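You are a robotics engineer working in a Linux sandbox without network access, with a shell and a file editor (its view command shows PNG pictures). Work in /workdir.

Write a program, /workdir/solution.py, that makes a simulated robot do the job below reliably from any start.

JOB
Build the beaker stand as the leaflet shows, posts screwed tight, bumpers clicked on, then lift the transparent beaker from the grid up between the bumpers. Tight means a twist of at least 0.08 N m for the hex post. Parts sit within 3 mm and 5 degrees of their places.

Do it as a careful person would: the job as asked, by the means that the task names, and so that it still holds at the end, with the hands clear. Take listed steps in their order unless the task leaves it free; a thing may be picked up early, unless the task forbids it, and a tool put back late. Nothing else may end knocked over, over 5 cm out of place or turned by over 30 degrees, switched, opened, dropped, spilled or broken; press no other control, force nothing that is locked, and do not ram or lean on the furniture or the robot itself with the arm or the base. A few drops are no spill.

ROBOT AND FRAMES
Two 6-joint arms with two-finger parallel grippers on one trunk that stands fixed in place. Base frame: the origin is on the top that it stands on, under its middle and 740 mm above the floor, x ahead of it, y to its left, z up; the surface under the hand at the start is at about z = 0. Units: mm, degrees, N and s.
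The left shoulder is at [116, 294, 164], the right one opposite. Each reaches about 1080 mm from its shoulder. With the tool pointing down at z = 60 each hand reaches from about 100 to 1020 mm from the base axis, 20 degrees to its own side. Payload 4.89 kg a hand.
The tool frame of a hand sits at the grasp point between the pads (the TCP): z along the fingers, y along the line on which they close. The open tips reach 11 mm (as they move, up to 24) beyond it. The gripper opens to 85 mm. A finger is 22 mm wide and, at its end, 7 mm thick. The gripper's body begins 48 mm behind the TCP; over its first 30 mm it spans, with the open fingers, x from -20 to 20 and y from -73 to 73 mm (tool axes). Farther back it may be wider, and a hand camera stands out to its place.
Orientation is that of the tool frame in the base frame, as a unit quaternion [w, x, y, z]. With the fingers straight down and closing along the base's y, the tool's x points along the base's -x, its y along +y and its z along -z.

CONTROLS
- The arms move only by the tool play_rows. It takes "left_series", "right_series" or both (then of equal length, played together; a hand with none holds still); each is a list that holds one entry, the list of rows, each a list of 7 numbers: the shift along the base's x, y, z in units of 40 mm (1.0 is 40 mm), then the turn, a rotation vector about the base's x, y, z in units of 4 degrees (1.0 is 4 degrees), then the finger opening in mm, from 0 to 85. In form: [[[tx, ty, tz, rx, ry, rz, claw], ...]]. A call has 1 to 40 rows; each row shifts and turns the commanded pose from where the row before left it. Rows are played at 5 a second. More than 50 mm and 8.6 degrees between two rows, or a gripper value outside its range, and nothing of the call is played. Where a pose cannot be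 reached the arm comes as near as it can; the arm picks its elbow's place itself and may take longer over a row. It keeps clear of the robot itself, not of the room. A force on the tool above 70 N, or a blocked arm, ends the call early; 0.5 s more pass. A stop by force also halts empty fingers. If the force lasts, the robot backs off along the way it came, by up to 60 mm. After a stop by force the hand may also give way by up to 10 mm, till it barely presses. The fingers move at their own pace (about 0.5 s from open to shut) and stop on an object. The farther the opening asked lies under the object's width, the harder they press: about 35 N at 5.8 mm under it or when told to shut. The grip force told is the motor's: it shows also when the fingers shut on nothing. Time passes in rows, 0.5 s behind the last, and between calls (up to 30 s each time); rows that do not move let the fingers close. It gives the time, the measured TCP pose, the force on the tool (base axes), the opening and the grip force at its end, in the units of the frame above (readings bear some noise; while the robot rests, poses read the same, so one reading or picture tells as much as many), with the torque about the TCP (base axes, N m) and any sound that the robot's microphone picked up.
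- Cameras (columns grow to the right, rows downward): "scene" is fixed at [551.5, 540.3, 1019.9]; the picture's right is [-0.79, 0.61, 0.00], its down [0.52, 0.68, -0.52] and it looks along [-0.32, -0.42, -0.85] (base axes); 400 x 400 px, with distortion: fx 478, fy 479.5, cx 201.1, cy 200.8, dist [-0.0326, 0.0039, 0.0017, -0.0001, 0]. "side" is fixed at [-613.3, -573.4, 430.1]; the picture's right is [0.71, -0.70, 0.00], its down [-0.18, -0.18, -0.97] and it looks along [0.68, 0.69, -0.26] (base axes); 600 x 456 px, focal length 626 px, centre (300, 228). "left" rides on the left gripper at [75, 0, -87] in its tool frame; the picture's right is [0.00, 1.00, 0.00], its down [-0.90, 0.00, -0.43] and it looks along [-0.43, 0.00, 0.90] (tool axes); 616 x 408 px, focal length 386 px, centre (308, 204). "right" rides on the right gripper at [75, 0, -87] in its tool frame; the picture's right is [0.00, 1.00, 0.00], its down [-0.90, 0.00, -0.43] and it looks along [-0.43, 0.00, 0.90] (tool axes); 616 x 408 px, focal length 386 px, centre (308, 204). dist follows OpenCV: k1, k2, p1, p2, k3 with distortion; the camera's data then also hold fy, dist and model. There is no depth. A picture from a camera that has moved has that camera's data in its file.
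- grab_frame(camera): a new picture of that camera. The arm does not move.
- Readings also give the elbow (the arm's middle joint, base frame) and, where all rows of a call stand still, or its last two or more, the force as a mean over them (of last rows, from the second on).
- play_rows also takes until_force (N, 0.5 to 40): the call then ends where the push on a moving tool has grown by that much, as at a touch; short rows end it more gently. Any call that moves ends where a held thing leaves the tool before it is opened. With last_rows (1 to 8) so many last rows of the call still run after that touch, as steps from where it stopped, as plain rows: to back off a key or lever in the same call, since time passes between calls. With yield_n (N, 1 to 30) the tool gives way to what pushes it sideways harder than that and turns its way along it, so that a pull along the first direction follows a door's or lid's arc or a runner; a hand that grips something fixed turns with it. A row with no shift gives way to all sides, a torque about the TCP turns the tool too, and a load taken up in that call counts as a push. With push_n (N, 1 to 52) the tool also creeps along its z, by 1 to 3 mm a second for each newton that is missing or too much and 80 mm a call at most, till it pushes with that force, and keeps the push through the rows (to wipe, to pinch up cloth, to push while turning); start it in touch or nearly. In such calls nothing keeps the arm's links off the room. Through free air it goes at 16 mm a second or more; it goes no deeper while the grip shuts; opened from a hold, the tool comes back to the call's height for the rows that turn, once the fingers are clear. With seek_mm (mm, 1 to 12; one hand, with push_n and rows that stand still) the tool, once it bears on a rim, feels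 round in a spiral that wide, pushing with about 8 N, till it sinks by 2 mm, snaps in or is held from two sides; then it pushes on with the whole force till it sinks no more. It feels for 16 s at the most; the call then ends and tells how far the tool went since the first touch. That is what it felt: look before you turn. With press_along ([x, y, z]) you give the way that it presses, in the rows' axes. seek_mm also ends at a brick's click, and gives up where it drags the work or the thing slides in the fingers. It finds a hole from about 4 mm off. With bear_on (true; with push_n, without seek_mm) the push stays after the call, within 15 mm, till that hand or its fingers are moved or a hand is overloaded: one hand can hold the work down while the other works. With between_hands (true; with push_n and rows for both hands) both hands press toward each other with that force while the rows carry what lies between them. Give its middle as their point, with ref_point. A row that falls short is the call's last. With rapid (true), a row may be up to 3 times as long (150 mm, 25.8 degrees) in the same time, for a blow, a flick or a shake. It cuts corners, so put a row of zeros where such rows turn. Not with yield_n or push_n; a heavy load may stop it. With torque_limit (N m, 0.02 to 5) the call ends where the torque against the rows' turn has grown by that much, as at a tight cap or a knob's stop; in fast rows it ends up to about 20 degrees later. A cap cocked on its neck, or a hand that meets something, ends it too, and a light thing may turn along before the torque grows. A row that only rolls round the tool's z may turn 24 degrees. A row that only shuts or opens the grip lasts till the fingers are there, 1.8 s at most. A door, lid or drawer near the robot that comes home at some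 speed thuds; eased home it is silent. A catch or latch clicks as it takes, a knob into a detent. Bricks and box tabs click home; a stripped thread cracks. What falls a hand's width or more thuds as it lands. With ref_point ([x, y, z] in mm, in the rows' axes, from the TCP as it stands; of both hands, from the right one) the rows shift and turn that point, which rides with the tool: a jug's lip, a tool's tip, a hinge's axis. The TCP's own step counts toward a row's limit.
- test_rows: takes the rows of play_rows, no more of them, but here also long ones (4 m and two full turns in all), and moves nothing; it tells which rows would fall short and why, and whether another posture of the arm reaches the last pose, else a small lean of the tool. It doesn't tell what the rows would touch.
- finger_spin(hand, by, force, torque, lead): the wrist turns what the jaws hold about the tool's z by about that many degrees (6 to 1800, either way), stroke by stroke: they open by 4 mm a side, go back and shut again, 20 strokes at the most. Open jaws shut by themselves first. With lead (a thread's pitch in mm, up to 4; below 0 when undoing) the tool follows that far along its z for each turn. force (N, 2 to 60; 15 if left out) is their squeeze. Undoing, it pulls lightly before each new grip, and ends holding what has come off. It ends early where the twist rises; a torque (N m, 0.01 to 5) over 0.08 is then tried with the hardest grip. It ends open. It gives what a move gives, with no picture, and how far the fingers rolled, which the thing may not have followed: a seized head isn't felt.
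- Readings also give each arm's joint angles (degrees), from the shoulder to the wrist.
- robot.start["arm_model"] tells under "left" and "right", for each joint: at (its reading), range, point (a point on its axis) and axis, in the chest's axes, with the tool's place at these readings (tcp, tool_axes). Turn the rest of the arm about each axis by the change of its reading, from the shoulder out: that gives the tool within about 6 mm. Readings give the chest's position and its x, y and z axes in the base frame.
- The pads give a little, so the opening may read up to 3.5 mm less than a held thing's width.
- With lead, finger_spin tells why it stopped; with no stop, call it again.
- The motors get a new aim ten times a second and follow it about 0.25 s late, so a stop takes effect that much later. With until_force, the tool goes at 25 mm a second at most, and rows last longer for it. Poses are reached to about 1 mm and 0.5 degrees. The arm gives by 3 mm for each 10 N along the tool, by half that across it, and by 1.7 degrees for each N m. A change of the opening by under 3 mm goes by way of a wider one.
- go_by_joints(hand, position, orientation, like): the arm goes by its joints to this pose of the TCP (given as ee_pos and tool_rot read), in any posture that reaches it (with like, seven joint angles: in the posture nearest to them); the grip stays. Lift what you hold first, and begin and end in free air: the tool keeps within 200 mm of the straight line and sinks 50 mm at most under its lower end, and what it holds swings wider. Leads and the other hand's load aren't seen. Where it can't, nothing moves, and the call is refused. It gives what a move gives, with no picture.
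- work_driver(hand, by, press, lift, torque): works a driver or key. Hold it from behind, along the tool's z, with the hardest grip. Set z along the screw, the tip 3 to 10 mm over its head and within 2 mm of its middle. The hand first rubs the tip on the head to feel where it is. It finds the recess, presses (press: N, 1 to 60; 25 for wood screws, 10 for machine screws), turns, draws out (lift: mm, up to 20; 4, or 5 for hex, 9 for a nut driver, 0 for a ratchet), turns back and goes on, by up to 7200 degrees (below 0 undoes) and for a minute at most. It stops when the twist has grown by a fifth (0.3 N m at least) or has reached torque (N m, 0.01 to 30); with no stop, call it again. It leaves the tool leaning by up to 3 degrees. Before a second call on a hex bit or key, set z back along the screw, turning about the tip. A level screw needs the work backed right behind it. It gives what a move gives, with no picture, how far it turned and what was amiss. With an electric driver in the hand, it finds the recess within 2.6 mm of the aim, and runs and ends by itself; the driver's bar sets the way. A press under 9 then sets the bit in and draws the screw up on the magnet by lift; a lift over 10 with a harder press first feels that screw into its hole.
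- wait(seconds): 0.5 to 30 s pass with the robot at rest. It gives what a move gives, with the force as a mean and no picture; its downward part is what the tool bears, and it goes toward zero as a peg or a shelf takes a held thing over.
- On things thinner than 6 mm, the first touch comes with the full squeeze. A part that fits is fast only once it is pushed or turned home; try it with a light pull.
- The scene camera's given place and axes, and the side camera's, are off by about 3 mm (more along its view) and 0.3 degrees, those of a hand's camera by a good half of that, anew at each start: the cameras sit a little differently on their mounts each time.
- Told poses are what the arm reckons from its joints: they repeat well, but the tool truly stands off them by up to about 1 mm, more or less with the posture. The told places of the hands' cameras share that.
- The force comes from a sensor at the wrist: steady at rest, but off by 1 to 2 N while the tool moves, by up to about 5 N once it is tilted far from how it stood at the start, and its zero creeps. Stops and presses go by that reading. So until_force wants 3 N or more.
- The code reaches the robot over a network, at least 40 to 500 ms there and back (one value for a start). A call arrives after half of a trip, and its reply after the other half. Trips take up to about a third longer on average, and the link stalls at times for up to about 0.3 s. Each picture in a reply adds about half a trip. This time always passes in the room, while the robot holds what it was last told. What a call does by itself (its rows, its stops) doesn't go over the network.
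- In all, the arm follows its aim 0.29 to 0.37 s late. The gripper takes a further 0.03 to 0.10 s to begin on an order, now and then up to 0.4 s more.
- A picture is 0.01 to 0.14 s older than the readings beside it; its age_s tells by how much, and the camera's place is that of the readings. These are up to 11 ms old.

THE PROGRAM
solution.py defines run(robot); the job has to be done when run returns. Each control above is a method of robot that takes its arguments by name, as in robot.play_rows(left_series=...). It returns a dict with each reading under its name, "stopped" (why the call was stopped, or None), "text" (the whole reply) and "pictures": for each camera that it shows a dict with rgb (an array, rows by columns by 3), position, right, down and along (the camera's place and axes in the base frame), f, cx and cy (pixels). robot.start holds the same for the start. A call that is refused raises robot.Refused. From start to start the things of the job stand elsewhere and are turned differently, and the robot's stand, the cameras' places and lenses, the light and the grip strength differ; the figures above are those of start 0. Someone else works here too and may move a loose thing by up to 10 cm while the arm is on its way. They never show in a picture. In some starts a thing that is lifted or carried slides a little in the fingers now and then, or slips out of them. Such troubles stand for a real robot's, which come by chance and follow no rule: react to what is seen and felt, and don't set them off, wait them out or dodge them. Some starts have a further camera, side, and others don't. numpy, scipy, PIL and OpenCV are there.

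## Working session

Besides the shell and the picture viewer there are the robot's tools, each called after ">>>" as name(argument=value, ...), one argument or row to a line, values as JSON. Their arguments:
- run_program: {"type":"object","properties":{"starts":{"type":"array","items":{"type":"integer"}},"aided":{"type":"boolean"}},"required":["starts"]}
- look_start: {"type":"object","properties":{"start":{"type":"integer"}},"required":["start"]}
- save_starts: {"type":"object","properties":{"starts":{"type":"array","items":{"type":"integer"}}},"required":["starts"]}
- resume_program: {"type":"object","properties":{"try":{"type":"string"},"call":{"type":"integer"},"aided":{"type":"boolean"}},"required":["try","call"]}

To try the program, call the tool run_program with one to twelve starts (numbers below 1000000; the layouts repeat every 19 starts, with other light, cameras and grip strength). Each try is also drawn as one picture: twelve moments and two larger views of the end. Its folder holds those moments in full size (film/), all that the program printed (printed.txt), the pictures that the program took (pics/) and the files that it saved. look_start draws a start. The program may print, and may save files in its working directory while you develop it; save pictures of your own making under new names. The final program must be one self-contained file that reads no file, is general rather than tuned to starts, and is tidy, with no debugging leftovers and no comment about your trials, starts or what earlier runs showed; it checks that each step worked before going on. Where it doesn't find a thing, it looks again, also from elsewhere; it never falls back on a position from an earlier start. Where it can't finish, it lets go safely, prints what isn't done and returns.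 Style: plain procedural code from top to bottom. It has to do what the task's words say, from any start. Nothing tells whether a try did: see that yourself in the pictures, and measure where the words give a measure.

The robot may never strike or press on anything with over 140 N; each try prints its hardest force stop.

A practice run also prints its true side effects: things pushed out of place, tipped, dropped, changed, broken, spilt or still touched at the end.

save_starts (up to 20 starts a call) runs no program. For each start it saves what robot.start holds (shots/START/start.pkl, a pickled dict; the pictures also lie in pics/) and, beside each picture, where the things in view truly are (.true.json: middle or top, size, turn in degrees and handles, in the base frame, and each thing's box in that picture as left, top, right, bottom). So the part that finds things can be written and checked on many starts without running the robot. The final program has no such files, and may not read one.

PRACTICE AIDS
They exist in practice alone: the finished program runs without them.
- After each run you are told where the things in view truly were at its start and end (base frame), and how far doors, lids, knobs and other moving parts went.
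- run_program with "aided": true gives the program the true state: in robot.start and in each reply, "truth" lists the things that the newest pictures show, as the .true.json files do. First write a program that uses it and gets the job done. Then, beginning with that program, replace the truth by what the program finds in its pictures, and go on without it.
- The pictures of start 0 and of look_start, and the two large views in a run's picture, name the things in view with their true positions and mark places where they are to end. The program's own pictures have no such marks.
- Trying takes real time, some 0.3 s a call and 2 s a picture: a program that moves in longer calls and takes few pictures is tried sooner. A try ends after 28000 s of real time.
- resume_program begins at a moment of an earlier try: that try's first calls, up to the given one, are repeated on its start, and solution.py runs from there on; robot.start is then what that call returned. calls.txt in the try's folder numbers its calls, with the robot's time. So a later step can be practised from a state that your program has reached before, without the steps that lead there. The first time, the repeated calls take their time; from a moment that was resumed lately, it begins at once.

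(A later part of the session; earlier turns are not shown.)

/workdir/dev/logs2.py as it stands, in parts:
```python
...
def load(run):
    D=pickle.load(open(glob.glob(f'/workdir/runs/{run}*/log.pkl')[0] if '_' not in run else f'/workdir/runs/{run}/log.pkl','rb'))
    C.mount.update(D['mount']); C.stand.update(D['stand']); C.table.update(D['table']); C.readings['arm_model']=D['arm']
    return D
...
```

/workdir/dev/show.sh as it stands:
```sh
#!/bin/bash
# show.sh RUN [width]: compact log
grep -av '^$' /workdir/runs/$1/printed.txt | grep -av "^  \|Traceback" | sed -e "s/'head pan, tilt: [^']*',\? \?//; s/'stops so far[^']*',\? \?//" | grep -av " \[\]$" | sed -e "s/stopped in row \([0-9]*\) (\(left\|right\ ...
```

```bash
cd /workdir && dev/show.sh 025_start12 200 | sed -n 70,200p | grep -v "resighted check_hold"
```

```text
[312]    ['lower'] l [299.3, 0.7, 113.1] F [0.4, -0.1, -1.4] o 3.1 ['r34 touch']
[312]   seated left [299.3   0.7 113.1] lean [ 6.2 -3.4] yaw -90 off [-0.6  0.5 -0. ] False nudge [ 0.5 -0.3  0. ]
[314]   verify
[326]   resighted verify plain deck [367.7   0.3  75.3] t0 y179 s0.38 moved [0.1 0.  0.6]
[326] FETCH t815 spacer [246.9  43.1  33. ] t0 y0 s0.48
[338] stock cpu100 bumper [179.4 104.1   8.9] t0 y0 s0.59; bumper [172.6 -10.9   9. ] t0 y0 s0.59; bumper [129.   16.4  10.5] t0 y0 s0.55; spacer [247.1  43.3  32.9] t0 y0 s0.44
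[342]   resighted grasp spacer [247.2  43.3  32.9] t0 y1 s0.43 moved [ 0.1  0.  -0. ]
[344]   hold left [247.3  42.7  37.6] lean [ 0.2 -0.1] yaw -15 spacer [ 0.3  0.  39.2] ax [-0.001, 0.0, -1.0] w18.0
[345]   seat [ 50.8 -50.8]
[350]   inhand spacer [418.6 -51.  157.6] t0 y-121 s0.00 slid [-0.  0. -1.] truth-c [-0.6  0.   0.4] yaw 73.0 tilt 0
[352]    ['lower'] l [418.6, -51.1, 113.6] F [-0.2, 1.5, 1.6] o 18.0 ['r29 touch']
[352]   seated left [418.6 -51.1 113.6] lean [-0.3  0. ] yaw -135 off [ 0.1 -0.   0.7] False nudge [ 0.5 -0.3  0. ]
[354] FETCH t864 spacer [315.1 199.7  39.1] t0 y0 s0.42
[366] stock cpu102 spacer [315.  199.8  39.1] t0 y0 s0.43
[370]   resighted grasp spacer [314.8 199.9  39.1] t0 y-1 s0.43 moved [-0.2  0.1  0. ]
[372]   hold left [315.1 200.   43.8] lean [ 0.1 -0. ] yaw -15 spacer [ 0.2 -0.  39.2] ax [0.0, -0.0, -1.0] w18.0
[373]   seat [50.8 50.8]
[378]   inhand spacer [419.4  50.6 157. ] t0 y-30 s0.00 slid [-0.  0.  0.] truth-c [-0.4 -0.6  2. ] yaw 4.0 tilt 0
[380]    ['lower'] l [419.2, 51.0, 113.7] F [0.6, 1.0, 1.5] o 18.0 ['r31 touch']
[380]   seated left [419.2  51.  113.7] lean [ 0.2 -0.1] yaw -45 off [ 0.1  0.7 -0.2] False nudge [ 0.5 -0.3  0. ]
[382] FETCH t908 spacer [510.8 222.1  33.8] t0 y0 s0.48
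[394] stock cpu104 spacer [510.4 222.3  33.2] t0 y0 s0.46; spacer [563.7 205.5  33.4] t0 y0 s0.45
[398]   resighted grasp spacer [510.3 222.4  33.2] t0 y-1 s0.39 moved [-0.1  0.1  0. ]
[400]   hold left [510.7 222.8  38.5] lean [0.4 0.1] yaw -15 spacer [ 0.1 -0.  39.8] ax [0.003, -0.0, -1.0] w17.6
[401]   seat [-50.8 -50.8]
[406]   inhand spacer [317.  -50.1 156.5] t0 y-30 s0.00 slid [0. 0. 0.] truth-c [ 0.  -0.9  1.5] yaw -171.0 tilt 0
[408]    ['lower'] l [317.2, -50.7, 114.2] F [0.8, 1.4, 1.1] o 17.6 ['r31 touch']
[408]   seated left [317.2 -50.7 114.2] lean [-0.1  0.2] yaw -46 off [-0.  -0.1 -0.3] False nudge [ 0.5 -0.3  0. ]
[410] FETCH t956 spacer [563.7 205.5  33.4] t0 y0 s0.45
[422] stock cpu106 spacer [563.9 205.9  33.2] t0 y0 s0.44
[426]   resighted grasp spacer [563.8 205.6  33.2] t0 y-2 s0.42 moved [-0.1 -0.3  0. ]
[428]   hold left [564.2 206.   37.8] lean [-0.2 -0.1] yaw -15 spacer [ 0.4 -0.  39.1] ax [-0.003, 0.0, -1.0] w18.0
[429]   seat [-50.8  50.8]
[432]    ['hover_over'] l [316.8, 51.5, 187.0] F [0.9, 0.8, 0.8] o 0.0 ['heard: thud', 'r14 the held thing left the tool; the comma']
Trying again: the spacer slipped out of the fingers
[432]   recover
[445] stock cpu110 bumper [179.6 104.3   9.2] t0 y0 s0.57; bumper [172.9 -10.8   9.5] t0 y0 s0.57; bumper [129.   16.3   9.8] t0 y0 s0.52; spacer [425.9 102.4   8.5] t90 y177 s0.28
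[445] SURVEY ()
[506] stock cpu118 pinned deck [ 317.6 -402.5   13.1] t8 y-19 s0.43; beaker [ 367.8 -161.2   91.2] t0 y35 s0.32; bumper [179.6 104.3   9.2] t0 y0 s0.57; bumper [172.9 -10.8   9.5] t0 y0 s0.57; bumper 
[506] stock cpu133 beaker [ 367.6 -161.5   91.2] t0 y35 s0.27; pinned deck [ 317.6 -402.5   13.1] t8 y-19 s0.43; bumper [173.2 -10.7  10.7] t0 y0 s0.52; bumper [129.1  16.4  10.7] t0 y0 s0.52; bumper 
[506] SURVEY ()
[529]   test: right: row 1, 2 (row 1: the arm would meet the robot's body; short by 19.0 mm and 0.0 degrees; no clear posture reaches the last
[564] stock cpu142 pinned deck [ 317.4 -402.1   13. ] t8 y161 s0.43; beaker [ 367.6 -161.5   91.2] t0 y35 s0.27; bumper [173.2 -10.7  10.7] t0 y0 s0.52; bumper [129.1  16.4  10.7] t0 y0 s0.52; bumper 
[564] stock cpu155 beaker [ 368.  -161.5   91.3] t0 y35 s0.28; pinned deck [ 317.4 -402.1   13. ] t8 y161 s0.43; bumper [129.   16.3  10.4] t0 y0 s0.54; bumper [ 210.7 -137.     9.7] t0 y0 s0.54; bump
[564] FETCH t1132 spacer [426.  102.1   8.3] t92 y175 s0.30
[576] stock cpu157 spacer [425.8 102.5   7.9] t91 y176 s0.41
[580]   resighted grasp spacer [425.9 102.3   7.9] t91 y175 s0.48 moved [ 0.2 -0.2  0. ]
[582]   hold left [426.7 105.2  20.6] lean [-14.8   1.8] yaw -95 spacer [  0.5 -35.   12.9] ax [-0.0, 1.0, 0.003] w68.8
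[583]   put_aside
[588]   inhand spacer [478.1 296.6  46.3] t89 y176 s0.00 slid [-1.3  1.1  2.9] truth-c [-1.1 -0.6  2.7] yaw 0.0 tilt 89
[590]    ['lower'] l [474.8, 296.1, 21.4] F [1.0, 0.9, 0.4] o 68.8 ['r25 touch']
[592] FETCH t1202 spacer [476.  296.    8.8] t90 y-179 s0.50
[604] stock cpu159 spacer [482.3 296.1   6.9] t90 y90 s0.42
[608]   resighted grasp spacer [481.6 295.9   6.9] t90 y89 s0.35 moved [-0.7 -0.1  0. ]
[610]   hold left [482.3 273.9  25.6] lean [0.2 0.1] yaw -91 spacer [-12.5  -0.   18.8] ax [1.0, 0.0, 0.0] w17.6
[611]   hand_over
[618]   inhand spacer [491.7 -27.1 205. ] t46 y-90 s0.00 slid [ 1.   0.4 -3.1] truth-c [ 0.3  0.1 -1. ] yaw -173.0 tilt 45
[620]   resighted hand_over spacer [492.  -26.3 204.7] t46 y-90 s0.42 moved [ 0.4  1.  -0.4]
[622]   hold right [492.  -41.6 219.7] lean [46.1 -0.5] yaw 89 spacer [ 0.4  0.  56. ] ax [-0.005, 0.0, -1.0] w17.6
[626]   seat [-50.8  50.8]
[631]   inhand spacer [317.5  51.9 158.6] t0 y-135 s0.00 slid [ 0.  0. -0.] truth-c [-1.5 -0.9  0.4] yaw 145.0 tilt 0
[633]    ['lower'] r [318.1, 51.7, 131.4] F [0.1, -0.3, 1.3] o 17.6 ['r31 touch']
[633]   seated right [318.1  51.7 131.4] lean [ 0.  -0.1] yaw 45 off [ 0.7 -0.1 -0.4] False nudge [0. 0. 0.]
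[635]   verify
[649]   resighted verify spacer [418.2 -51.2 108.7] t0 y-120 s0.38 moved [ 0.  -0.5 -0.5]
[649]   resighted verify spacer [418.9  51.1 109. ] t0 y-31 s0.40 moved [ 0.3  0.2 -0.2]
[649]   resighted verify spacer [316.7 -50.8 108.8] t0 y-31 s0.42 moved [ 0.1 -0.5 -0.5]
[649]   resighted verify spacer [316.5  50.8 108.8] t0 y-135 s0.42 moved [-0.5 -0.4 -0.5]
[649] FETCH t1302 pinned deck [ 317.4 -402.1   13. ] t8 y161 s0.43
[663] stock cpu162 pinned deck [ 317.8 -402.4   13.4] t8 y-19 s0.52
[667]   resighted grasp pinned deck [ 318.  -402.4   13.4] t8 y-19 s0.48 moved [0.2 0.  0. ]
[669]   hold right [ 382.1 -427.7   39.5] lean [ 7.9 -2.5] yaw -108 pinned deck [  0.1 -68.8  26.5] ax [-0.002, -0.001, -1.0] w2.9
[670]   seat [0. 0.]
[677]   inhand pinned deck [367.1   2.1 181.9] t1 y180 s0.00 slid [-1.2  0.9  0.8] truth-c [-0.1 -1.1  5.1] yaw -90.0 tilt 1
[679]    ['lower'] r [299.5, -0.9, 165.5] F [-0.3, -0.4, 0.5] o 2.9 ['r26 touch']
[679]   seated right [299.5  -0.9 165.5] lean [-0. -1.] yaw 90 off [ 0.  -0.6  0.5] False nudge [0. 0. 0.]
[681]   verify
[695]   resighted verify pinned deck [367.7  -0.2 138.1] t0 y180 s0.51 moved [ 0.1 -0.5  0.4]
[695] FETCH t1385 bumper [173.  -10.8  10.2] t0 y0 s0.53
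[707] stock cpu166 bumper [172.8 -11.3   9.2] t0 y0 s0.60; bumper [128.5  15.9   8.9] t0 y0 s0.59; bumper [179.8 104.2  10.2] t0 y0 s0.52
[711]   resighted grasp bumper [172.8 -11.1   9.2] t0 y-1 s0.51 moved [0.1 0.1 0. ]
[713]   hold left [173.2 -12.1  26.5] lean [0.2 0. ] yaw -60 bumper [ 0.9  0.  27.8] ax [0.003, 0.0, -1.0] w16.8
[714]   seat [41.9  0. ]
[719]   inhand bumper [409.4  -0.3 197. ] t0 y45 s0.00 slid [ 0.  0. -0.] truth-c [ 0.6 -0.7  1. ] yaw -33.0 tilt 0
[721]    ['lower'] l [411.1, -1.0, 166.4] F [0.0, 0.6, 0.6] o 16.8 ['heard: snap', 'r30 touch']
[721]   seated left [411.1  -1.  166.4] lean [0.4 0.2] yaw -16 off [ 0.2 -0.4 -0.9] True nudge [ 0.5 -0.3  0. ]
[723] FETCH t1433 bumper [ 210.7 -137.     9.7] t0 y0 s0.54
[737] stock cpu169 bumper [ 211.  -137.    10.5] t0 y0 s0.54
[741]   resighted grasp bumper [ 211.2 -137.1   10.5] t0 y-3 s0.50 moved [ 0.2 -0.1 -0. ]
[743]   hold right [ 211.  -137.3   28.2] lean [-0.1 -0.1] yaw 45 bumper [-0.2  0.  28.2] ax [-0.001, 0.0, -1.0] w16.8
[744]   seat [ 0.  41.9]
[749]   inhand bumper [368.   42.9 198.3] t0 y-1 s0.00 slid [ 0. -0. -0.] truth-c [ 0.  -0.9 -0.3] yaw 53.0 tilt 1
[751]    ['lower'] r [367.8, 41.9, 168.0] F [0.3, -1.0, 0.7] o 16.8 ['heard: snap', 'r30 touch']
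[751]   seated right [367.8  41.9 168. ] lean [0.1 0. ] yaw 45 off [-0.1 -0.4 -0.9] True nudge [0. 0. 0.]
[753] FETCH t1486 bumper [179.8 104.2  10.2] t0 y0 s0.52
[767] stock cpu171 bumper [128.2  15.5   8.6] t0 y0 s0.61; bumper [179.3 103.8   8.7] t0 y0 s0.60
[771]   resighted grasp bumper [179.2 103.7   8.7] t0 y0 s0.49 moved [-0.1 -0.1  0. ]
[773]   hold left [179.3 103.6  26.3] lean [ 0.1 -0. ] yaw -45 bumper [ 0.1  0.  28.1] ax [0.001, -0.0, -1.0] w16.8
[774]   seat [  0.  -41.9]
[779]   inhand bumper [368.2 -42.  196.4] t0 y0 s0.00 slid [ 0. -0.  0.] truth-c [-0.2  0.   2.6] yaw -79.0 tilt 1
[781]    ['lower'] l [367.6, -42.4, 166.1] F [0.4, 0.3, 0.5] o 16.8 ['heard: snap', 'r31 touch']
[781]   seated left [367.6 -42.4 166.1] lean [ 0.2 -0.3] yaw -46 off [-0.2 -0.3 -1.5] True nudge [ 0.5 -0.3  0. ]
[783] FETCH t1540 bumper [128.2  15.5   8.6] t0 y0 s0.61
[796] stock cpu173 bumper [128.6  15.8   9.4] t0 y0 s0.59
[801]   resighted grasp bumper [128.5  16.1   9.4] t0 y-3 s0.48 moved [-0.1  0.3  0. ]
[803]   hold left [129.1  15.6  27.4] lean [-0.  -0.1] yaw -45 bumper [ 0.7 -0.  28.5] ax [-0.002, -0.0, -1.0] w16.8
[804]   seat [-41.9   0. ]
[809]   inhand bumper [326.1  -0.5 196.8] t0 y15 s0.00 slid [ 0. -0. -0.] truth-c [ 0.9 -0.5  1.2] yaw -36.0 tilt 0
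[811]    ['lower'] l [326.4, -0.2, 167.2] F [-0.1, 0.9, 0.3] o 16.8 ['heard: snap', 'r31 touch']
[811]   seated left [326.4  -0.2 167.2] lean [-0.  -0.1] yaw -30 off [-0.3 -0.  -0.9] True nudge [ 0.5 -0.3  0. ]
[813]   verify
[825]   resighted verify bumper [410.8  -0.2 148.9] t0 y46 s0.52 moved [ 1.3 -0.4 -1.1]
[825]   resighted verify bumper [368.1  42.5 148.5] t0 y-1 s0.53 moved [ 0.4  0.3 -1.6]
```

View /workdir/start0/pics/000_scene.png

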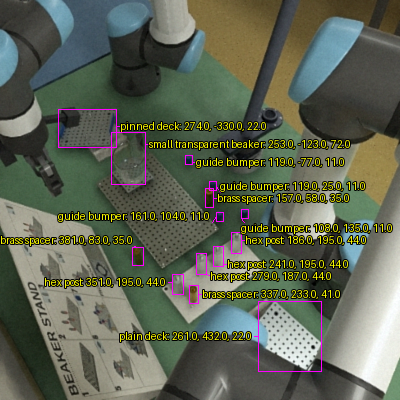

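```bash
cd /workdir && cat start0/pics/000_scene.json | head -c 1500; echo; python3 - <<'P'
import json
t=json.load(open('/workdir/shots/0/pics/000_scene.true.json'))
print(t.keys())
for k in t:
    if k!='things': print(k,t[k])
P
for r in runs/02[345]_start*; do echo $r $(grep -a "resighted verify hex" $r/printed.txt | sed 's/.* y\(-\?[0-9]*\) s.*/\1/' | awk '{printf "%d ", (($1%60)+60)%60}') "|" $(grep -a "fingers rolled" $r/printed.txt | sed "s/.*rolled: \([0-9]*\).*/\1/" | tr '\n' ' '); done
```

```text
{"position": [551.5, 540.3, 1019.9], "right": [-0.7935, 0.6086, 0.0], "down": [0.5187, 0.6762, -0.5232], "along": [-0.3184, -0.4151, -0.8522], "f": 478.0, "cx": 201.1, "cy": 200.8, "fy": 479.5, "dist": [-0.0326, 0.0039, 0.0017, -0.0001, 0], "model": "radial", "age_s": 0.056}
dict_keys(['time_s', 'things'])
time_s 0.0
runs/023_start0 30 29 30 32 | 1030 37 1040 27 1030 37 1022
runs/023_start1 31 30 29 32 | 1040 28 1040 28 1070 0 1080 0
runs/023_start3 30 31 30 29 | 1043 1030 38 1050 18 1040 28
runs/023_start4 30 30 29 31 | 1020 62 1026 1036 1070 1
runs/023_start5 30 29 30 30 | 1030 37 1022 1030 38 1020 38
runs/023_start7 30 30 31 31 | 1030 38 1030 38 1044 1080 0
runs/023_start8 29 30 32 28 | 1030 39 1030 39 1020 39 1040 29
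runs/023_start9 30 30 29 30 | 1040 29 1040 29 1050 19 1050 19
runs/024_start10 |
runs/025_start12 15 32 29 29 | 1030 62 1020 40 1040 30 1030 40
runs/025_start14 31 36 31 32 | 1030 38 1096 1030 38 1024
runs/025_start16 30 30 30 30 | 1040 28 1030 38 1040 28 1040 28
runs/025_start17 29 32 29 30 | 1030 39 1020 39 1040 29 1030 39
runs/025_start25 31 30 30 30 | 1030 39 1040 30 1030 40 1037
runs/025_start29 31 32 28 30 | 1030 38 1020 61 1040 28 1030 38
runs/025_start4 30 30 31 30 | 1020 39 1030 39 1080 0 1070 1
runs/025_start9 30 30 30 31 | 1040 29 1040 30 1050 19 1050 19
```

```bash
cd /workdir && for r in runs/02[345]_start*; do echo "== $r $(grep -ac SURVEY $r/printed.txt) surveys"; grep -a "beaker" $r/printed.txt | grep -a "stock\|resighted\|seated\|FETCH" | sed -e 's/\(stock cpu[0-9]*\).*\(beaker [^;]*\).*/\1 \2/' | cut -c1-130 | tail -5; done
```

```text
== runs/023_start0 2 surveys
[668] stock cpu125 beaker [ 268.  -111.8   92.1] t0 y35 s0.32
[668] FETCH t1532 beaker [ 268.  -111.8   92.1] t0 y35 s0.32
[682] stock cpu126 beaker [ 267.6 -111.9   91.3] t0 y35 s0.29
[686]   resighted grasp beaker [ 268.  -112.    91.3] t0 y35 s0.25 moved [ 0.4 -0.1  0. ]
[711]   resighted verify beaker [267.7  49.9 198.7] t0 y45 s0.34 moved [-0.3 -0.   0.3]
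== runs/023_start1 1 surveys
[734] stock cpu166 beaker [326.3 -90.   90.2] t0 y-76 s0.21
[764] FETCH t1649 beaker [ 368.3 -261.7   89.8] t0 y34 s0.31
[778] stock cpu169 beaker [ 368.  -261.3   90.9] t0 y35 s0.28
[782]   resighted grasp beaker [ 368.8 -261.4   90.9] t0 y35 s0.27 moved [ 0.8 -0.1  0. ]
[807]   resighted verify beaker [ 367.6 -100.1  198.2] t0 y45 s0.32 moved [-0.1  0.2  0.4]
== runs/023_start3 1 surveys
[608] stock cpu118 beaker [230.1 -33.7  96.6] t0 y-141 s0.17
[638] FETCH t1470 beaker [ 317.9 -213.    92.8] t0 y35 s0.26
[652] stock cpu120 beaker [ 317.5 -212.5   92.4] t0 y35 s0.28
[656]   resighted grasp beaker [ 317.8 -212.8   92.4] t0 y35 s0.27 moved [ 0.3 -0.4  0. ]
[681]   resighted verify beaker [317.4 -50.8 198.8] t0 y45 s0.30 moved [-0.2  0.4  0.7]
== runs/023_start4 1 surveys
[1024] stock cpu186 beaker [375.5 -59.6  91.1] t0 y34 s0.28
[1054] stock cpu192 beaker [375.6 -60.   90.8] t0 y33 s0.29
[1088] stock cpu198 beaker [375.4 -58.1  91.5] t0 y35 s0.28
[1118] stock cpu203 beaker [375.3 -60.1  90.1] t0 y34 s0.27
[1148] stock cpu208 beaker [375.3 -58.1  91.8] t0 y35 s0.29
== runs/023_start5 1 surveys
[120] stock cpu47 beaker [ 368.  -111.5   90.5] t0 y35 s0.34
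[600] FETCH t1421 beaker [ 368.  -111.5   90.5] t0 y35 s0.34
[614] stock cpu100 beaker [ 367.9 -112.2   91.2] t0 y35 s0.28
[618]   resighted grasp beaker [ 368.3 -112.5   91.2] t0 y35 s0.23 moved [ 0.4 -0.3  0. ]
[643]   resighted verify beaker [368.6  50.3 198.5] t0 y46 s0.29 moved [ 0.1 -0.3  0.3]
== runs/023_start7 1 surveys
[120] stock cpu45 beaker [ 368.7 -162.4   91.6] t0 y35 s0.28
[598] FETCH t1283 beaker [ 368.7 -162.4   91.6] t0 y35 s0.28
[612] stock cpu117 beaker [ 368.7 -162.3   92.7] t0 y35 s0.27
[616]   resighted grasp beaker [ 368.2 -162.4   92.7] t0 y35 s0.22 moved [-0.5 -0.1  0. ]
[641]   resighted verify beaker [369.2  -0.4 198.8] t0 y46 s0.31 moved [0.2 0.  0.5]
== runs/023_start8 1 surveys
[120] stock cpu47 beaker [ 368.  -162.3   91.3] t0 y35 s0.30
[661] FETCH t1393 beaker [ 368.  -162.3   91.3] t0 y35 s0.30
[675] stock cpu141 beaker [ 367.9 -162.2   92. ] t0 y35 s0.29
[679]   resighted grasp beaker [ 367.6 -162.6   92. ] t0 y35 s0.21 moved [-0.3 -0.4  0. ]
[704]   resighted verify beaker [369.   -0.3 198.3] t0 y46 s0.32 moved [ 0.7 -0.2  0. ]
== runs/023_start9 1 surveys
[937] stock cpu165 beaker [ 268.  -261.7   91.2] t0 y35 s0.30
[967] stock cpu169 beaker [ 267.8 -261.7   91.4] t0 y36 s0.27
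[997] stock cpu174 beaker [ 267.8 -261.6   91.4] t0 y35 s0.28
[1108] stock cpu183 beaker [ 269.1 -263.4   89.6] t0 y34 s0.24
[1138] stock cpu188 beaker [ 268.  -261.5   91.4] t0 y35 s0.28
== runs/024_start10 0 surveys
== runs/025_start12 3 surveys
[564] stock cpu155 beaker [ 368.  -161.5   91.3] t0 y35 s0.28
[825] FETCH t1613 beaker [ 368.  -161.5   91.3] t0 y35 s0.28
[839] stock cpu177 beaker [ 367.9 -161.5   92.3] t0 y35 s0.28
[843]   resighted grasp beaker [ 368.1 -161.9   92.3] t0 y35 s0.19 moved [ 0.2 -0.4  0. ]
[868]   resighted verify beaker [367.1   0.5 198.8] t0 y44 s0.31 moved [-0.5  0.2  1. ]
== runs/025_start14 1 surveys
[120] stock cpu57 beaker [ 368.  -162.2   91.8] t0 y35 s0.31
[598] FETCH t1293 beaker [ 368.  -162.2   91.8] t0 y35 s0.31
[612] stock cpu132 beaker [ 367.6 -162.5   91.9] t0 y35 s0.29
[616]   resighted grasp beaker [ 368.  -162.6   91.9] t0 y35 s0.24 moved [ 0.4 -0.1  0. ]
[641]   resighted verify beaker [368.8   0.2 198.5] t0 y46 s0.33 moved [0.1 0.  0.4]
== runs/025_start16 1 surveys
[120] stock cpu58 beaker [ 368.3 -262.1   90.5] t0 y35 s0.34
[629] FETCH t1412 beaker [ 368.3 -262.1   90.5] t0 y35 s0.34
[643] stock cpu123 beaker [ 368.6 -262.4   92.4] t0 y35 s0.30
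[647]   resighted grasp beaker [ 368.4 -262.5   92.4] t0 y35 s0.26 moved [-0.2 -0.1  0. ]
[672]   resighted verify beaker [369.  -99.2 198.5] t0 y46 s0.32 moved [0.6 0.6 0.3]
== runs/025_start17 1 surveys
[163] stock cpu71 beaker [480.9  64.1  91.1] t0 y42 s0.18
[649] FETCH t1589 beaker [ 370.7 -158.6   90.8] t0 y38 s0.28
[663] stock cpu130 beaker [ 370.9 -159.7   91.9] t0 y38 s0.28
[667]   resighted grasp beaker [ 370.2 -160.6   91.9] t0 y38 s0.15 moved [-0.7 -0.9  0. ]
[692]   resighted verify beaker [367.8   1.  198.2] t0 y45 s0.33 moved [ 0.1 -0.3 -0.1]
== runs/025_start25 2 surveys
[715] stock cpu167 beaker [ 367.2 -212.7   90.9] t0 y35 s0.29
[715] FETCH t1663 beaker [ 367.2 -212.7   90.9] t0 y35 s0.29
[729] stock cpu168 beaker [ 367.2 -212.5   91.7] t0 y35 s0.29
[733]   resighted grasp beaker [ 367.5 -211.9   91.7] t0 y35 s0.23 moved [0.3 0.6 0. ]
[758]   resighted verify beaker [367.4 -50.2 198.6] t0 y45 s0.30 moved [-0.   0.2  0.5]
== runs/025_start29 1 surveys
[577] stock cpu122 beaker [ 375.9 -165.7   91.6] t0 y35 s0.29
[607] FETCH t1318 beaker [ 375.9 -165.7   91.6] t0 y35 s0.29
[621] stock cpu124 beaker [ 376.5 -165.5   91.9] t0 y34 s0.27
[625]   resighted grasp beaker [ 377.  -166.1   91.9] t0 y34 s0.18 moved [ 0.5 -0.6  0. ]
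[650]   resighted verify beaker [367.5   0.9 198.7] t0 y46 s0.33 moved [-0.8  0.4  0.4]
== runs/025_start4 1 surveys
[120] stock cpu60 beaker [375.1 -58.9  90.8] t0 y35 s0.31
[626] FETCH t1334 beaker [375.1 -58.9  90.8] t0 y35 s0.31
[640] stock cpu128 beaker [375.  -59.4  91.9] t0 y34 s0.27
[644]   resighted grasp beaker [375.3 -59.4  91.9] t0 y34 s0.26 moved [0.3 0.1 0. ]
[669]   resighted verify beaker [367.9  99.7 198.7] t0 y45 s0.34 moved [-0.4  0.1  0.2]
== runs/025_start9 1 surveys
[117] stock cpu56 beaker [ 267.9 -261.2   91. ] t0 y35 s0.29
[651] FETCH t1396 beaker [ 267.9 -261.2   91. ] t0 y35 s0.29
[665] stock cpu152 beaker [ 268.5 -261.8   92.9] t0 y35 s0.28
[671]   resighted grasp beaker [ 268.2 -261.8   92.9] t0 y35 s0.20 moved [-0.3  0.   0. ]
[696]   resighted verify beaker [267.4 -99.1 198.6] t0 y46 s0.29 moved [-0.8  0.3  0.7]
```

```bash
cd /workdir && cat src/g_beaker.py src/e_parts.py; sed -n 1,200p src/d_outline.py
```

```text
# -------------------------------------------------------- finding the beaker

def rim_edges():
    """The lip of the beaker, whose foot is the origin and whose spout points along x."""
    edges = []
    for radius, section in ((39.2, SIDES), (36.3, FOOT)):
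        for angle in range(45, 320, 6):
            out, along = yawed(angle).T[:2]
            edges.append([radius * out + 79.7 * UP, 4 * along, UP, UP, (section, 0, 0)])
    return np.array(edges)


BEAKER_RIM, HANDLE_FOOT = rim_edges(), np.array([-66.0, 0.0, 34.5])


def handle_match(views, origins, rots, layer):
    return outline_match(views, "handle", origins + rots @ HANDLE_FOOT, rots, layer)


def beaker_match(views, origins, rots, layer):
    rim = sum(edge_sums(view, BEAKER_RIM, origins, rots, layer) for view in views).sum(axis=2)
    return np.sqrt(np.maximum(rim[0] / (rim[1] + 100), 0) * np.maximum(handle_match(views, origins, rots, layer), 0))


def find_beaker(views, spots, floors):
    """The likeliest beaker, from its dark handle and the lip beside it, as a list of one or none."""
    guesses = upright_guesses(views, "handle", spots, np.add(floors, HANDLE_FOOT[2]))
    rots = np.array([yawed(angle) for angle in np.arange(0, 360, 1.5)])
    spread = np.diag([1.0, 1.0, 1.0, 0, 0, 1.0])[[0, 1, 2, 5]]
    found = []
    for handle in best_of(views, "handle", guesses, 8):
        origins = handle["frame"][0] - rots @ HANDLE_FOOT
        k = np.argmax(beaker_match(views, origins, rots, "soft"))
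        frame, _ = best_pose(lambda o, r: beaker_match(views, o, r, "soft"), (origins[k], rots[k]), spread)
        frame, score = best_pose(lambda o, r: beaker_match(views, o, r, "sharp"), frame, spread / 2)
        found.append(dict(kind="beaker", frame=frame, score=score))
    return sorted(found, key=lambda beaker: -beaker["score"])[:1]


# ---------------------------------------------------- finding the small parts

RIDGES = np.array([(0, -11, 0), (-9.5, -5.5, 0), (-9.5, 5.5, 0), (0, 11, 0)])    # those on top of a lying hex post


def middle_of(part):
    return placed(part["frame"], UP * KINDS[part["kind"]]["length"] / 2)


def is_upright(part):
    return tilt(part["frame"][1][:, 2]) < 35


def along_axes(axes):
    """Rotations whose z lies along these axes and whose y is level."""
    level = unit(np.cross(UP, axes) + [0, 1e-6, 0])
    return np.stack([np.cross(level, axes), level, axes], axis=-1)


def upright_guesses(views, kind, spots, floors):
    origins = np.vstack([lifted(spots, z)[colour_match(views, kind, lifted(spots, z), UP[None]) > 0.5] for z in floors])
    return origins, np.tile(np.eye(3), (len(origins), 1, 1))


def askew_guesses(views, kind, studs):
    """Poses of a part that sits askew on one of these studs."""
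    rises, angles, ways = grid((2, 6, 10), (7, 14, 21), range(0, 360, 20)).T
    rots = np.array([turn(angle * yawed(way)[:, 0]) for angle, way in zip(angles, ways)])
    origins = np.reshape([stud + rises[:, None] * UP for stud in studs], (-1, 3))
    rots = np.tile(rots, (len(studs), 1, 1))
    good = colour_match(views, kind, origins, rots[:, :, 2]) > 0.5 if studs else []
    return origins[good], rots[good]


def tumbled_guesses(views, kind, spots, floors):
    """Poses of a short part on its side or head wherever its colour shows."""
    shape = KINDS[kind]
    layers = (lifted(spots, z + shape["radius"]) for z in floors)
    middles = np.vstack([layer[colour_match(views, kind, layer, 0 * UP[None]) > 0.8] for layer in layers])
    axes = np.array([yawed(angle)[:, 0] for angle in range(0, 360, 20)] + [-UP])
    origins = middles[:, None] - axes * shape["length"] / 2
    return origins.reshape(-1, 3), np.tile(along_axes(axes), (len(middles), 1, 1))


def lying_guesses(views, kind, spots, floors):
    """Poses of a post that lies or leans beside a straight line in a picture."""
    shape, area = KINDS[kind], cKDTree(spots)
    heights = [(z + 9, z + 9) for z in floors] + [(12, 20), (20, 12), (12, 28), (28, 12)]
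    origins, axes = [np.zeros((0, 3))], [np.zeros((0, 3))]
    for view in views:
        grey = (view["rgb"][..., 0] ** 0.7 * 5).astype(np.uint8)
        lines = cv2.createLineSegmentDetector().detect(grey)[0]
        if lines is None:
            continue
        pixels = lines.reshape(-1, 2, 2)
        rays = lifted((pixels - view["centre"]) / view["f"], 1.0) @ view["axes"]
        for zs in heights:
            ends = view["eye"] + rays * ((zs - view["eye"][2]) / np.minimum(rays[..., 2], -0.1))[..., None]
            length = np.linalg.norm(ends[:, 1] - ends[:, 0], axis=1)
            ends = ends[(length > 25) & (length < 75) & (area.query(ends.mean(axis=1)[:, :2])[0] < 15)]
            middle, axis = ends.mean(axis=1), unit(ends[:, 1] - ends[:, 0])
            across = unit(np.cross(axis, middle - view["eye"]))
            offsets = [-shape["radius"], shape["radius"]]
            if "facets" in shape:
                offsets = (along_axes(axis) @ RIDGES.T * across[..., None]).sum(axis=1).T[..., None]
            for offset in offsets:
                for slide, sense in grid((-10, -5, 0, 5, 10), (-1, 1)):
                    origins.append(middle - offset * across + axis * (slide - sense * shape["body"] / 2))
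                    axes.append(sense * axis)
    origins, axes = np.vstack(origins), np.vstack(axes)
    good = (colour_match(views, kind, origins, axes) > 0.5) & (np.abs(axes[:, 2]) < 0.5)
    return origins[good], along_axes(axes[good])


def refined(views, kind, frame, reach=2.0):
    """The part whose outline fits the views best near this frame, with its score."""
    shape, axis = KINDS[kind], frame[1][:, 2]
    spread = np.hstack([np.eye(3) * reach, np.zeros((3, 3))])
    if abs(axis[2]) < 0.999:
        spread = np.vstack([spread, np.hstack([np.zeros((2, 3)), frame[1].T[:2] * 2 * reach])])
    pivot = UP * shape["length"] / 2
    frame, _ = best_pose(lambda o, r: outline_match(views, kind, o, r, "soft"), frame, spread, pivot, 6, 100)
    spread = spread * 0.6 / reach
    if "facets" in shape:
        rots = np.array([frame[1] @ yawed(angle) for angle in range(0, 60, 3)])
        frame = frame[0], rots[np.argmax(outline_match(views, kind, np.tile(frame[0], (20, 1)), rots))]
        spread = np.vstack([spread, [0, 0, 0, *(4 * frame[1][:, 2])]])
    frame, score = best_pose(lambda o, r: outline_match(views, kind, o, r), frame, spread, pivot)
    score *= min(1.0, colour_match(views, kind, frame[0][None], frame[1][None, :, 2])[0] / 0.6)
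    if sum(shown(view, placed(frame, pivot)) for view in views) < 2:
        score *= 0.8
    if 0.47 < abs(frame[1][2, 2]) < 0.82:     # a slope at which few things rest
        score *= 0.85
    return dict(kind=kind, frame=frame, score=score)


def best_of(views, kind, guesses, count):
    """The parts that the most promising of the guessed poses lead to."""
    origins, rots = guesses
    scores = np.concatenate([np.zeros(0)] + [
        outline_match(views, kind, origins[k:k + 4000], rots[k:k + 4000], "soft")
        for k in range(0, len(origins), 4000)])
    middles = origins + rots[:, :, 2] * KINDS[kind]["length"] / 2
    parts = []
    while len(parts) < count and (scores > 0.1).any():
        k = np.argmax(scores)
        parts.append(refined(views, kind, (origins[k], rots[k])))
        settled = parts[-1]["score"] > 0.33 or is_upright(parts[-1])
        near = (np.linalg.norm(middles - middles[k], axis=1) < 14) & (rots[:, :, 2] @ rots[k, :, 2] > 0.5)
        scores[near] *= 0 if settled else 0.75
        scores[k] = 0
    return parts


def axis_points(part, count=7):
    return placed(part["frame"], np.linspace(0.1, 0.9, count)[:, None] * UP * KINDS[part["kind"]]["length"])


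def distinct(parts):
    """The best of those parts that take up the same room, best first."""
    kept = []
    for part in sorted(parts, key=lambda part: -part["score"]):
        if all(cKDTree(axis_points(other)).query(axis_points(part))[0].min() > 14 for other in kept):
            kept.append(part)
    return kept


def find_parts(views, kind, spots, floors, studs, count):
    fallen = tumbled_guesses if kind == "bumper" else lying_guesses
    return distinct(best_of(views, kind, upright_guesses(views, kind, spots, floors), count)
                    + best_of(views, kind, askew_guesses(views, kind, studs), 2)
                    + best_of(views, kind, fallen(views, kind, spots, floors), 2 * count))


# ---------------------------------------------------------------- outlines

def tip_reach(opening):
    """How far the finger tips reach beyond the TCP."""
    return np.sqrt(57.15 ** 2 - (opening / 2 - 4.9) ** 2) - 32


def finger_sections(opening):
    """Cross-sections of one finger from its tip back: z, half width in x, least and most y."""
    tip, inner = tip_reach(opening), opening / 2
    outer = 62 + opening * 11 / 85
    return [(tip, 11, inner, inner + 7), (tip - 17, 11, inner, inner + 9),
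            (tip - 37, 14, inner, inner + 23), (tip - 48, 16, inner + 1, inner + 33),
            (-48, 20, 6 + inner / 2, outer - 4), (-78, 20, 0, outer)]


def unhidden(view, opening):
    """1 where the fingers leave the camera's view free."""
    mask = np.ones(view["rgb"].shape[:2], np.uint8)
    in_tool = dict(view, eye=CAMERA_AT, axes=(turn([0, -CAMERA_LEAN, 0]) @ yawed(90)).T)
    in_tool = mounted(dict(in_tool, told=(in_tool["eye"], in_tool["axes"])), mount[view["hand"]])
    sections = finger_sections(opening)
    for side in (-1, 1):
        for pair in zip(sections, sections[1:]):
            corners = [(x, side * y, z) for z, half, *ys in pair for x in (-half, half) for y in ys]
            pixels = np.round(project(in_tool, corners)).astype(np.int32)
            cv2.fillConvexPoly(mask, cv2.convexHull(pixels), 0)
    return cv2.erode(mask, np.ones((5, 5), np.uint8), borderValue=0).astype(np.float32)


def with_edges(view, opening):
    """Adds the edge directions (as doubled angles, sharp and spread out) and the colour maps."""
    logs = np.log(cv2.GaussianBlur(view["rgb"], (0, 0), 0.8) + 12)
    dx, dy = (cv2.Sobel(logs, -1, k, 1 - k, scale=0.125) for k in (1, 0))
    doubled = np.dstack([(dx * dx - dy * dy).mean(axis=2), 2 * (dx * dy).mean(axis=2)])
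    energy = (dx * dx + dy * dy).mean(axis=2)
    floor = max(0.008 ** 2, 6 * np.percentile(energy, 30))
    edges = doubled / (floor + cv2.dilate(energy, np.ones((3, 3), np.uint8)))[..., None]
    edges *= (energy / (cv2.dilate(energy, np.ones((3, 3), np.uint8)) + 1e-12))[..., None] ** 0.5
    free = unhidden(view, opening)
    red, green, blue = np.moveaxis(logs, 2, 0)
    table = np.clip((green - (red + blue) / 2 - 0.13) / 0.08, 0, 1) * np.clip((green - red - 0.08) / 0.08, 0, 1)
    brass = np.clip(((red + green) / 2 - blue - 0.3) / 0.2, 0, 1) * np.clip((red - green + 0.25) / 0.1, 0, 1)
    navy = np.clip((blue - red - 0.35) / 0.2, 0, 1) * np.clip((blue - green - 0.12) / 0.15, 0, 1)
    steel = (1 - table) * (1 - brass) * (1 - navy)
    dark = steel * np.clip((np.percentile(green, 70) - green - 0.15) / 0.2, 0, 1)
    colours = dict(table=table, brass=brass, navy=navy, steel=steel, dark=dark)
    return dict(view, sharp=np.dstack([edges, free]),
                soft=np.dstack([2 * cv2.GaussianBlur(edges, (0, 0), 1.5), free]),
                colours={name: np.dstack([share * free, free]) for name, share in colours.items()})


def pieces(start, end, normals, section):
    """An edge cut into short pieces: middle, extent, the normals of its two faces and the
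    section of the outline that it counts for."""
    start, end = np.array(start, float), np.array(end, float)
    count = max(1, round(np.linalg.norm(end - start) / 5))
    return [[start + (end - start) * (k + 0.5) / count, (end - start) / count, *normals, (section, 0, 0)]
            for k in range(count)]


def round_outline(profile):
    """Edges of a turned body, given as (height, radius, section), for an eye on its x side."""
    edges, slopes = [], [(-1.0, 0.0)]
    for (h0, r0, _), (h1, r1, section) in zip(profile, profile[1:]):
        slopes.append(unit([r0 - r1, h1 - h0]))
        if h1 > h0:
            for side in (-1, 1):
                edges += pieces((0, side * r0, h0), (0, side * r1, h1), [(1, 0, 0)] * 2,
                                SIDES if h0 == 0 else section)
    slopes.append((1.0, 0.0))
    for (height, radius, section), below, above in zip(profile, slopes, slopes[1:]):
        if below[0] > above[0] + 0.1 or (height > 0 and below[0] == -1):
            continue
        count, smooth = max(8, round(radius * 1.8)), np.dot(below, above) > 0.75
        for angle in (np.arange(count) + 0.5) * 360 / count:
            out, along = yawed(angle).T[:2]
            edges.append([radius * out + height * UP, along * radius * 2 * np.pi / count,
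                          below[0] * UP + below[1] * out, above[0] * UP + above[1] * out,
                          (section, smooth, 0)])
    return np.array(edges)


def hexagon_outline(flats, height):
    edges = []
    for angle in range(0, 360, 60):
        face, next_face = yawed(angle)[:, 0], yawed(angle + 60)[:, 0]
        first, second = (yawed(angle + k)[:, 0] * flats / np.sqrt(3) for k in (-30, 30))
        edges += pieces(first, second, [face, -UP], FOOT)
        edges += pieces(first + height * UP, second + height * UP, [face, UP], SHOULDER)
        edges += pieces(second, second + height * UP, [face, next_face], SIDES)
    return np.array(edges)


SIDES, FOOT, SHOULDER, TIP = range(4)
STUD = [(60, 4, TIP), (73, 4, TIP), (76, 2.8, TIP)]
KINDS = {
    "hex post": dict(colour="steel", width=19.0, radius=10.2, body=60.0, length=76.0,
                     rough=round_outline([(0, 10.2, FOOT), (60, 10.2, SHOULDER)] + STUD),
                     round=round_outline(STUD), facets=hexagon_outline(19.0, 60.0)),
    "spacer": dict(colour="brass", width=18.0, radius=9.0, body=60.0, length=69.0,
                   round=round_outline([(0, 9, FOOT), (60, 9, SHOULDER), (60, 4, TIP), (65, 4, TIP),
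                                        (69, 2.2, TIP)])),
    "bumper": dict(colour="navy", width=16.5, radius=8.2, body=16.5, length=21.0,
                   round=round_outline([(0, 8.2, FOOT), (16.5, 8.2, SHOULDER), (21, 5.2, TIP)])),
    "handle": dict(colour="dark", width=16.0, radius=8.0, body=43.0, length=43.0,
                   round=round_outline([(0, 8, FOOT), (43, 8, SHOULDER)])),
}


def edge_sums(view, edges, origins, rots, layer):
    """For each pose and section of the edges: how much the picture bears out, and how much shows."""
    origins = ((origins - view["eye"]) @ view["axes"].T).astype(np.float32)
    rots = (view["axes"] @ rots).astype(np.float32)
    middle, extent, first, second = (np.moveaxis(rots @ edges[:, k].T.astype(np.float32), 1, 0)
                                     for k in range(4))
    middle += origins.T[..., None]
    first, second = (first * middle).sum(axis=0) < 0, (second * middle).sum(axis=0) < 0
    facing = np.where(edges[:, 4, 1] > 0, first ^ second, first | second)
    depth = np.maximum(middle[2], 1)
    x, y = middle[:2] / depth
    dx, dy = extent[0] - x * extent[2], extent[1] - y * extent[2]
    square = dx * dx + dy * dy + 1e-9
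    seen = sample(view[layer], np.stack([x, y], axis=-1) * view["f"] + view["centre"])
    weight = np.sqrt(square) * facing * seen[..., 2]
    agreement = ((dy * dy - dx * dx) * seen[..., 0] - 2 * dx * dy * seen[..., 1]) / square
    sections = (edges[:, 4, :1] == np.arange(4)).astype(np.float32)
    return np.array([(agreement * weight) @ sections, weight @ sections])


def outline_sums(view, kind, origins, rots, layer):
    shape = KINDS[kind]
    axis = rots[:, :, 2]
    across = unit(np.cross(axis, view["eye"] - origins) + 1e-6)
    facing = np.stack([np.cross(across, axis), across, axis], axis=2)
    if layer == "soft" and "rough" in shape and abs(axis[0, 2]) > 0.5:
        return edge_sums(view, shape["rough"], origins, facing, layer)
    sums = edge_sums(view, shape["round"], origins, facing, layer)
    if "facets" in shape:
        sums += edge_sums(view, shape["facets"], origins, rots, layer)
    return sums


def shown(view, points):
    """Whether the points lie in the picture and clear of the fingers."""
    return sample(view["sharp"], project(view, points))[..., 2] > 0.5


def outline_match(views, kind, origins, rots, layer="sharp"):
    """How well the views bear out all sections of the part's outline, for each pose."""
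    total = np.zeros((2, len(origins), 4))
    middles = origins + rots[:, :, 2] * KINDS[kind]["length"] / 2
    for view in views:
        some = shown(view, middles) | shown(view, origins)
        if some.any():
            total[:, some] += outline_sums(view, kind, origins[some], rots[some], layer)
    overall = total[0].sum(axis=1) / (total[1].sum(axis=1) + KINDS[kind]["length"])
    shares = (total[0] + 6 * overall[:, None]) / (total[1] + 12)
    return np.exp(np.log(np.maximum(shares, -0.05) + 0.1).mean(axis=1)) - 0.1


def colour_match(views, kind, origins, axes):
    """The share of the part's axis that shows in its colour, for each pose."""
    shape = KINDS[kind]
    shares = (0.5, 0.9, 1.0, 1.12) if kind == "hex post" else (0.2, 0.55, 0.9)  # its sides mirror the table
    points = origins[:, None] + axes[:, None] * shape["body"] * np.array(shares)[:, None]
    total = sum(sample(view["colours"][shape["colour"]], project(view, points)).sum(axis=1)
                for view in views)
    return total[:, 0] / (total[:, 1] + 0.5)


def best_pose(score, frame, spread, pivot=(0, 0, 0), rounds=10, count=150):
    """Climbs to the best scoring frame nearby by random search. The spread is a matrix whose
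    rows are typical changes: a shift in mm and a turn in degrees about a point in the frame."""
    chance = np.random.default_rng(0)
    middle, scatter = np.zeros(len(spread)), np.eye(len(spread))
    best = middle
    for _ in range(rounds):
        tries = middle + chance.standard_normal((count, len(spread))) @ scatter
        tries[0] = best
        change = tries @ spread
        rots = Rotation.from_rotvec(change[:, 3:], degrees=True).as_matrix() @ frame[1]
        origins = frame[0] + change[:, :3] + (frame[1] - rots) @ pivot
        scores = score(origins, rots)
        order = np.argsort(-scores)
        elite, best = tries[order[:count // 8]], tries[order[0]]
        spreading = 0.7 * np.atleast_2d(np.cov(elite.T)) + 0.3 * scatter.T @ scatter
        middle, scatter = elite.mean(axis=0), np.linalg.cholesky(spreading).T
    return (origins[order[0]], rots[order[0]]), scores[order[0]]
```

```bash
cd /workdir && for r in 023_start0 025_start25 025_start17; do echo == $r; grep -a "stock\|SURVEY\|FETCH\|Trying" runs/$r/printed.txt | awk '{ if ($0 ~ /stock/) { if (match($0,/beaker [^;]*/)) print $1,"stock", substr($0,RSTART,RLENGTH) } else print }' | cut -c1-100 | grep -B1 -A1 "beaker\|SURVEY" | head -24; done
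```

```text
== 023_start0
[58] SURVEY ()
[120] stock beaker [ 267.9 -111.9   91.4] t0 y35 s0.34
[120] FETCH t153 hex post [279.2 187.5  44. ] t0 y11 s0.29
--
[562] FETCH t1367 bumper [119.1 -77.4  10.3] t0 y0 s0.56
[576] stock beaker [215.8 -92.7  68.2] t0 y104 s0.17
[607] SURVEY ()
[668] stock beaker [215.8 -92.7  68.2] t0 y104 s0.17
[668] stock beaker [ 268.  -111.8   92.1] t0 y35 s0.32
[668] FETCH t1532 beaker [ 268.  -111.8   92.1] t0 y35 s0.32
[682] stock beaker [ 267.6 -111.9   91.3] t0 y35 s0.29
== 025_start25
[58] SURVEY ()
[120] stock beaker [ 367.3 -212.3   90.6] t0 y35 s0.29
[120] FETCH t159 hex post [395.2  93.9  43.7] t0 y28 s0.27
--
[609] FETCH t1508 bumper [ 223.7 -171.7   10.6] t0 y0 s0.59
[621] stock beaker [ 323.8 -190.2   70.5] t0 y94 s0.18
[651] SURVEY ()
[715] stock beaker [ 323.8 -190.2   70.5] t0 y94 s0.18
[715] stock beaker [ 367.2 -212.7   90.9] t0 y35 s0.29
[715] FETCH t1663 beaker [ 367.2 -212.7   90.9] t0 y35 s0.29
[729] stock beaker [ 367.2 -212.5   91.7] t0 y35 s0.29
== 025_start17
[58] SURVEY ()
[120] stock beaker [ 370.7 -158.6   90.8] t0 y38 s0.28
[120] FETCH t172 hex post [340.8 146.   44.1] t0 y29 s0.32
[151] FETCH t346 hex post [395.3 145.9  42.9] t0 y26 s0.30
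[163] stock beaker [480.9  64.1  91.1] t0 y42 s0.18
[182] FETCH t495 hex post [450.5 145.8  42.9] t0 y27 s0.28
--
[607] FETCH t1503 bumper [ 240.1 -174.7   10.7] t0 y0 s0.55
[649] FETCH t1589 beaker [ 370.7 -158.6   90.8] t0 y38 s0.28
[663] stock beaker [ 370.9 -159.7   91.9] t0 y38 s0.28
```

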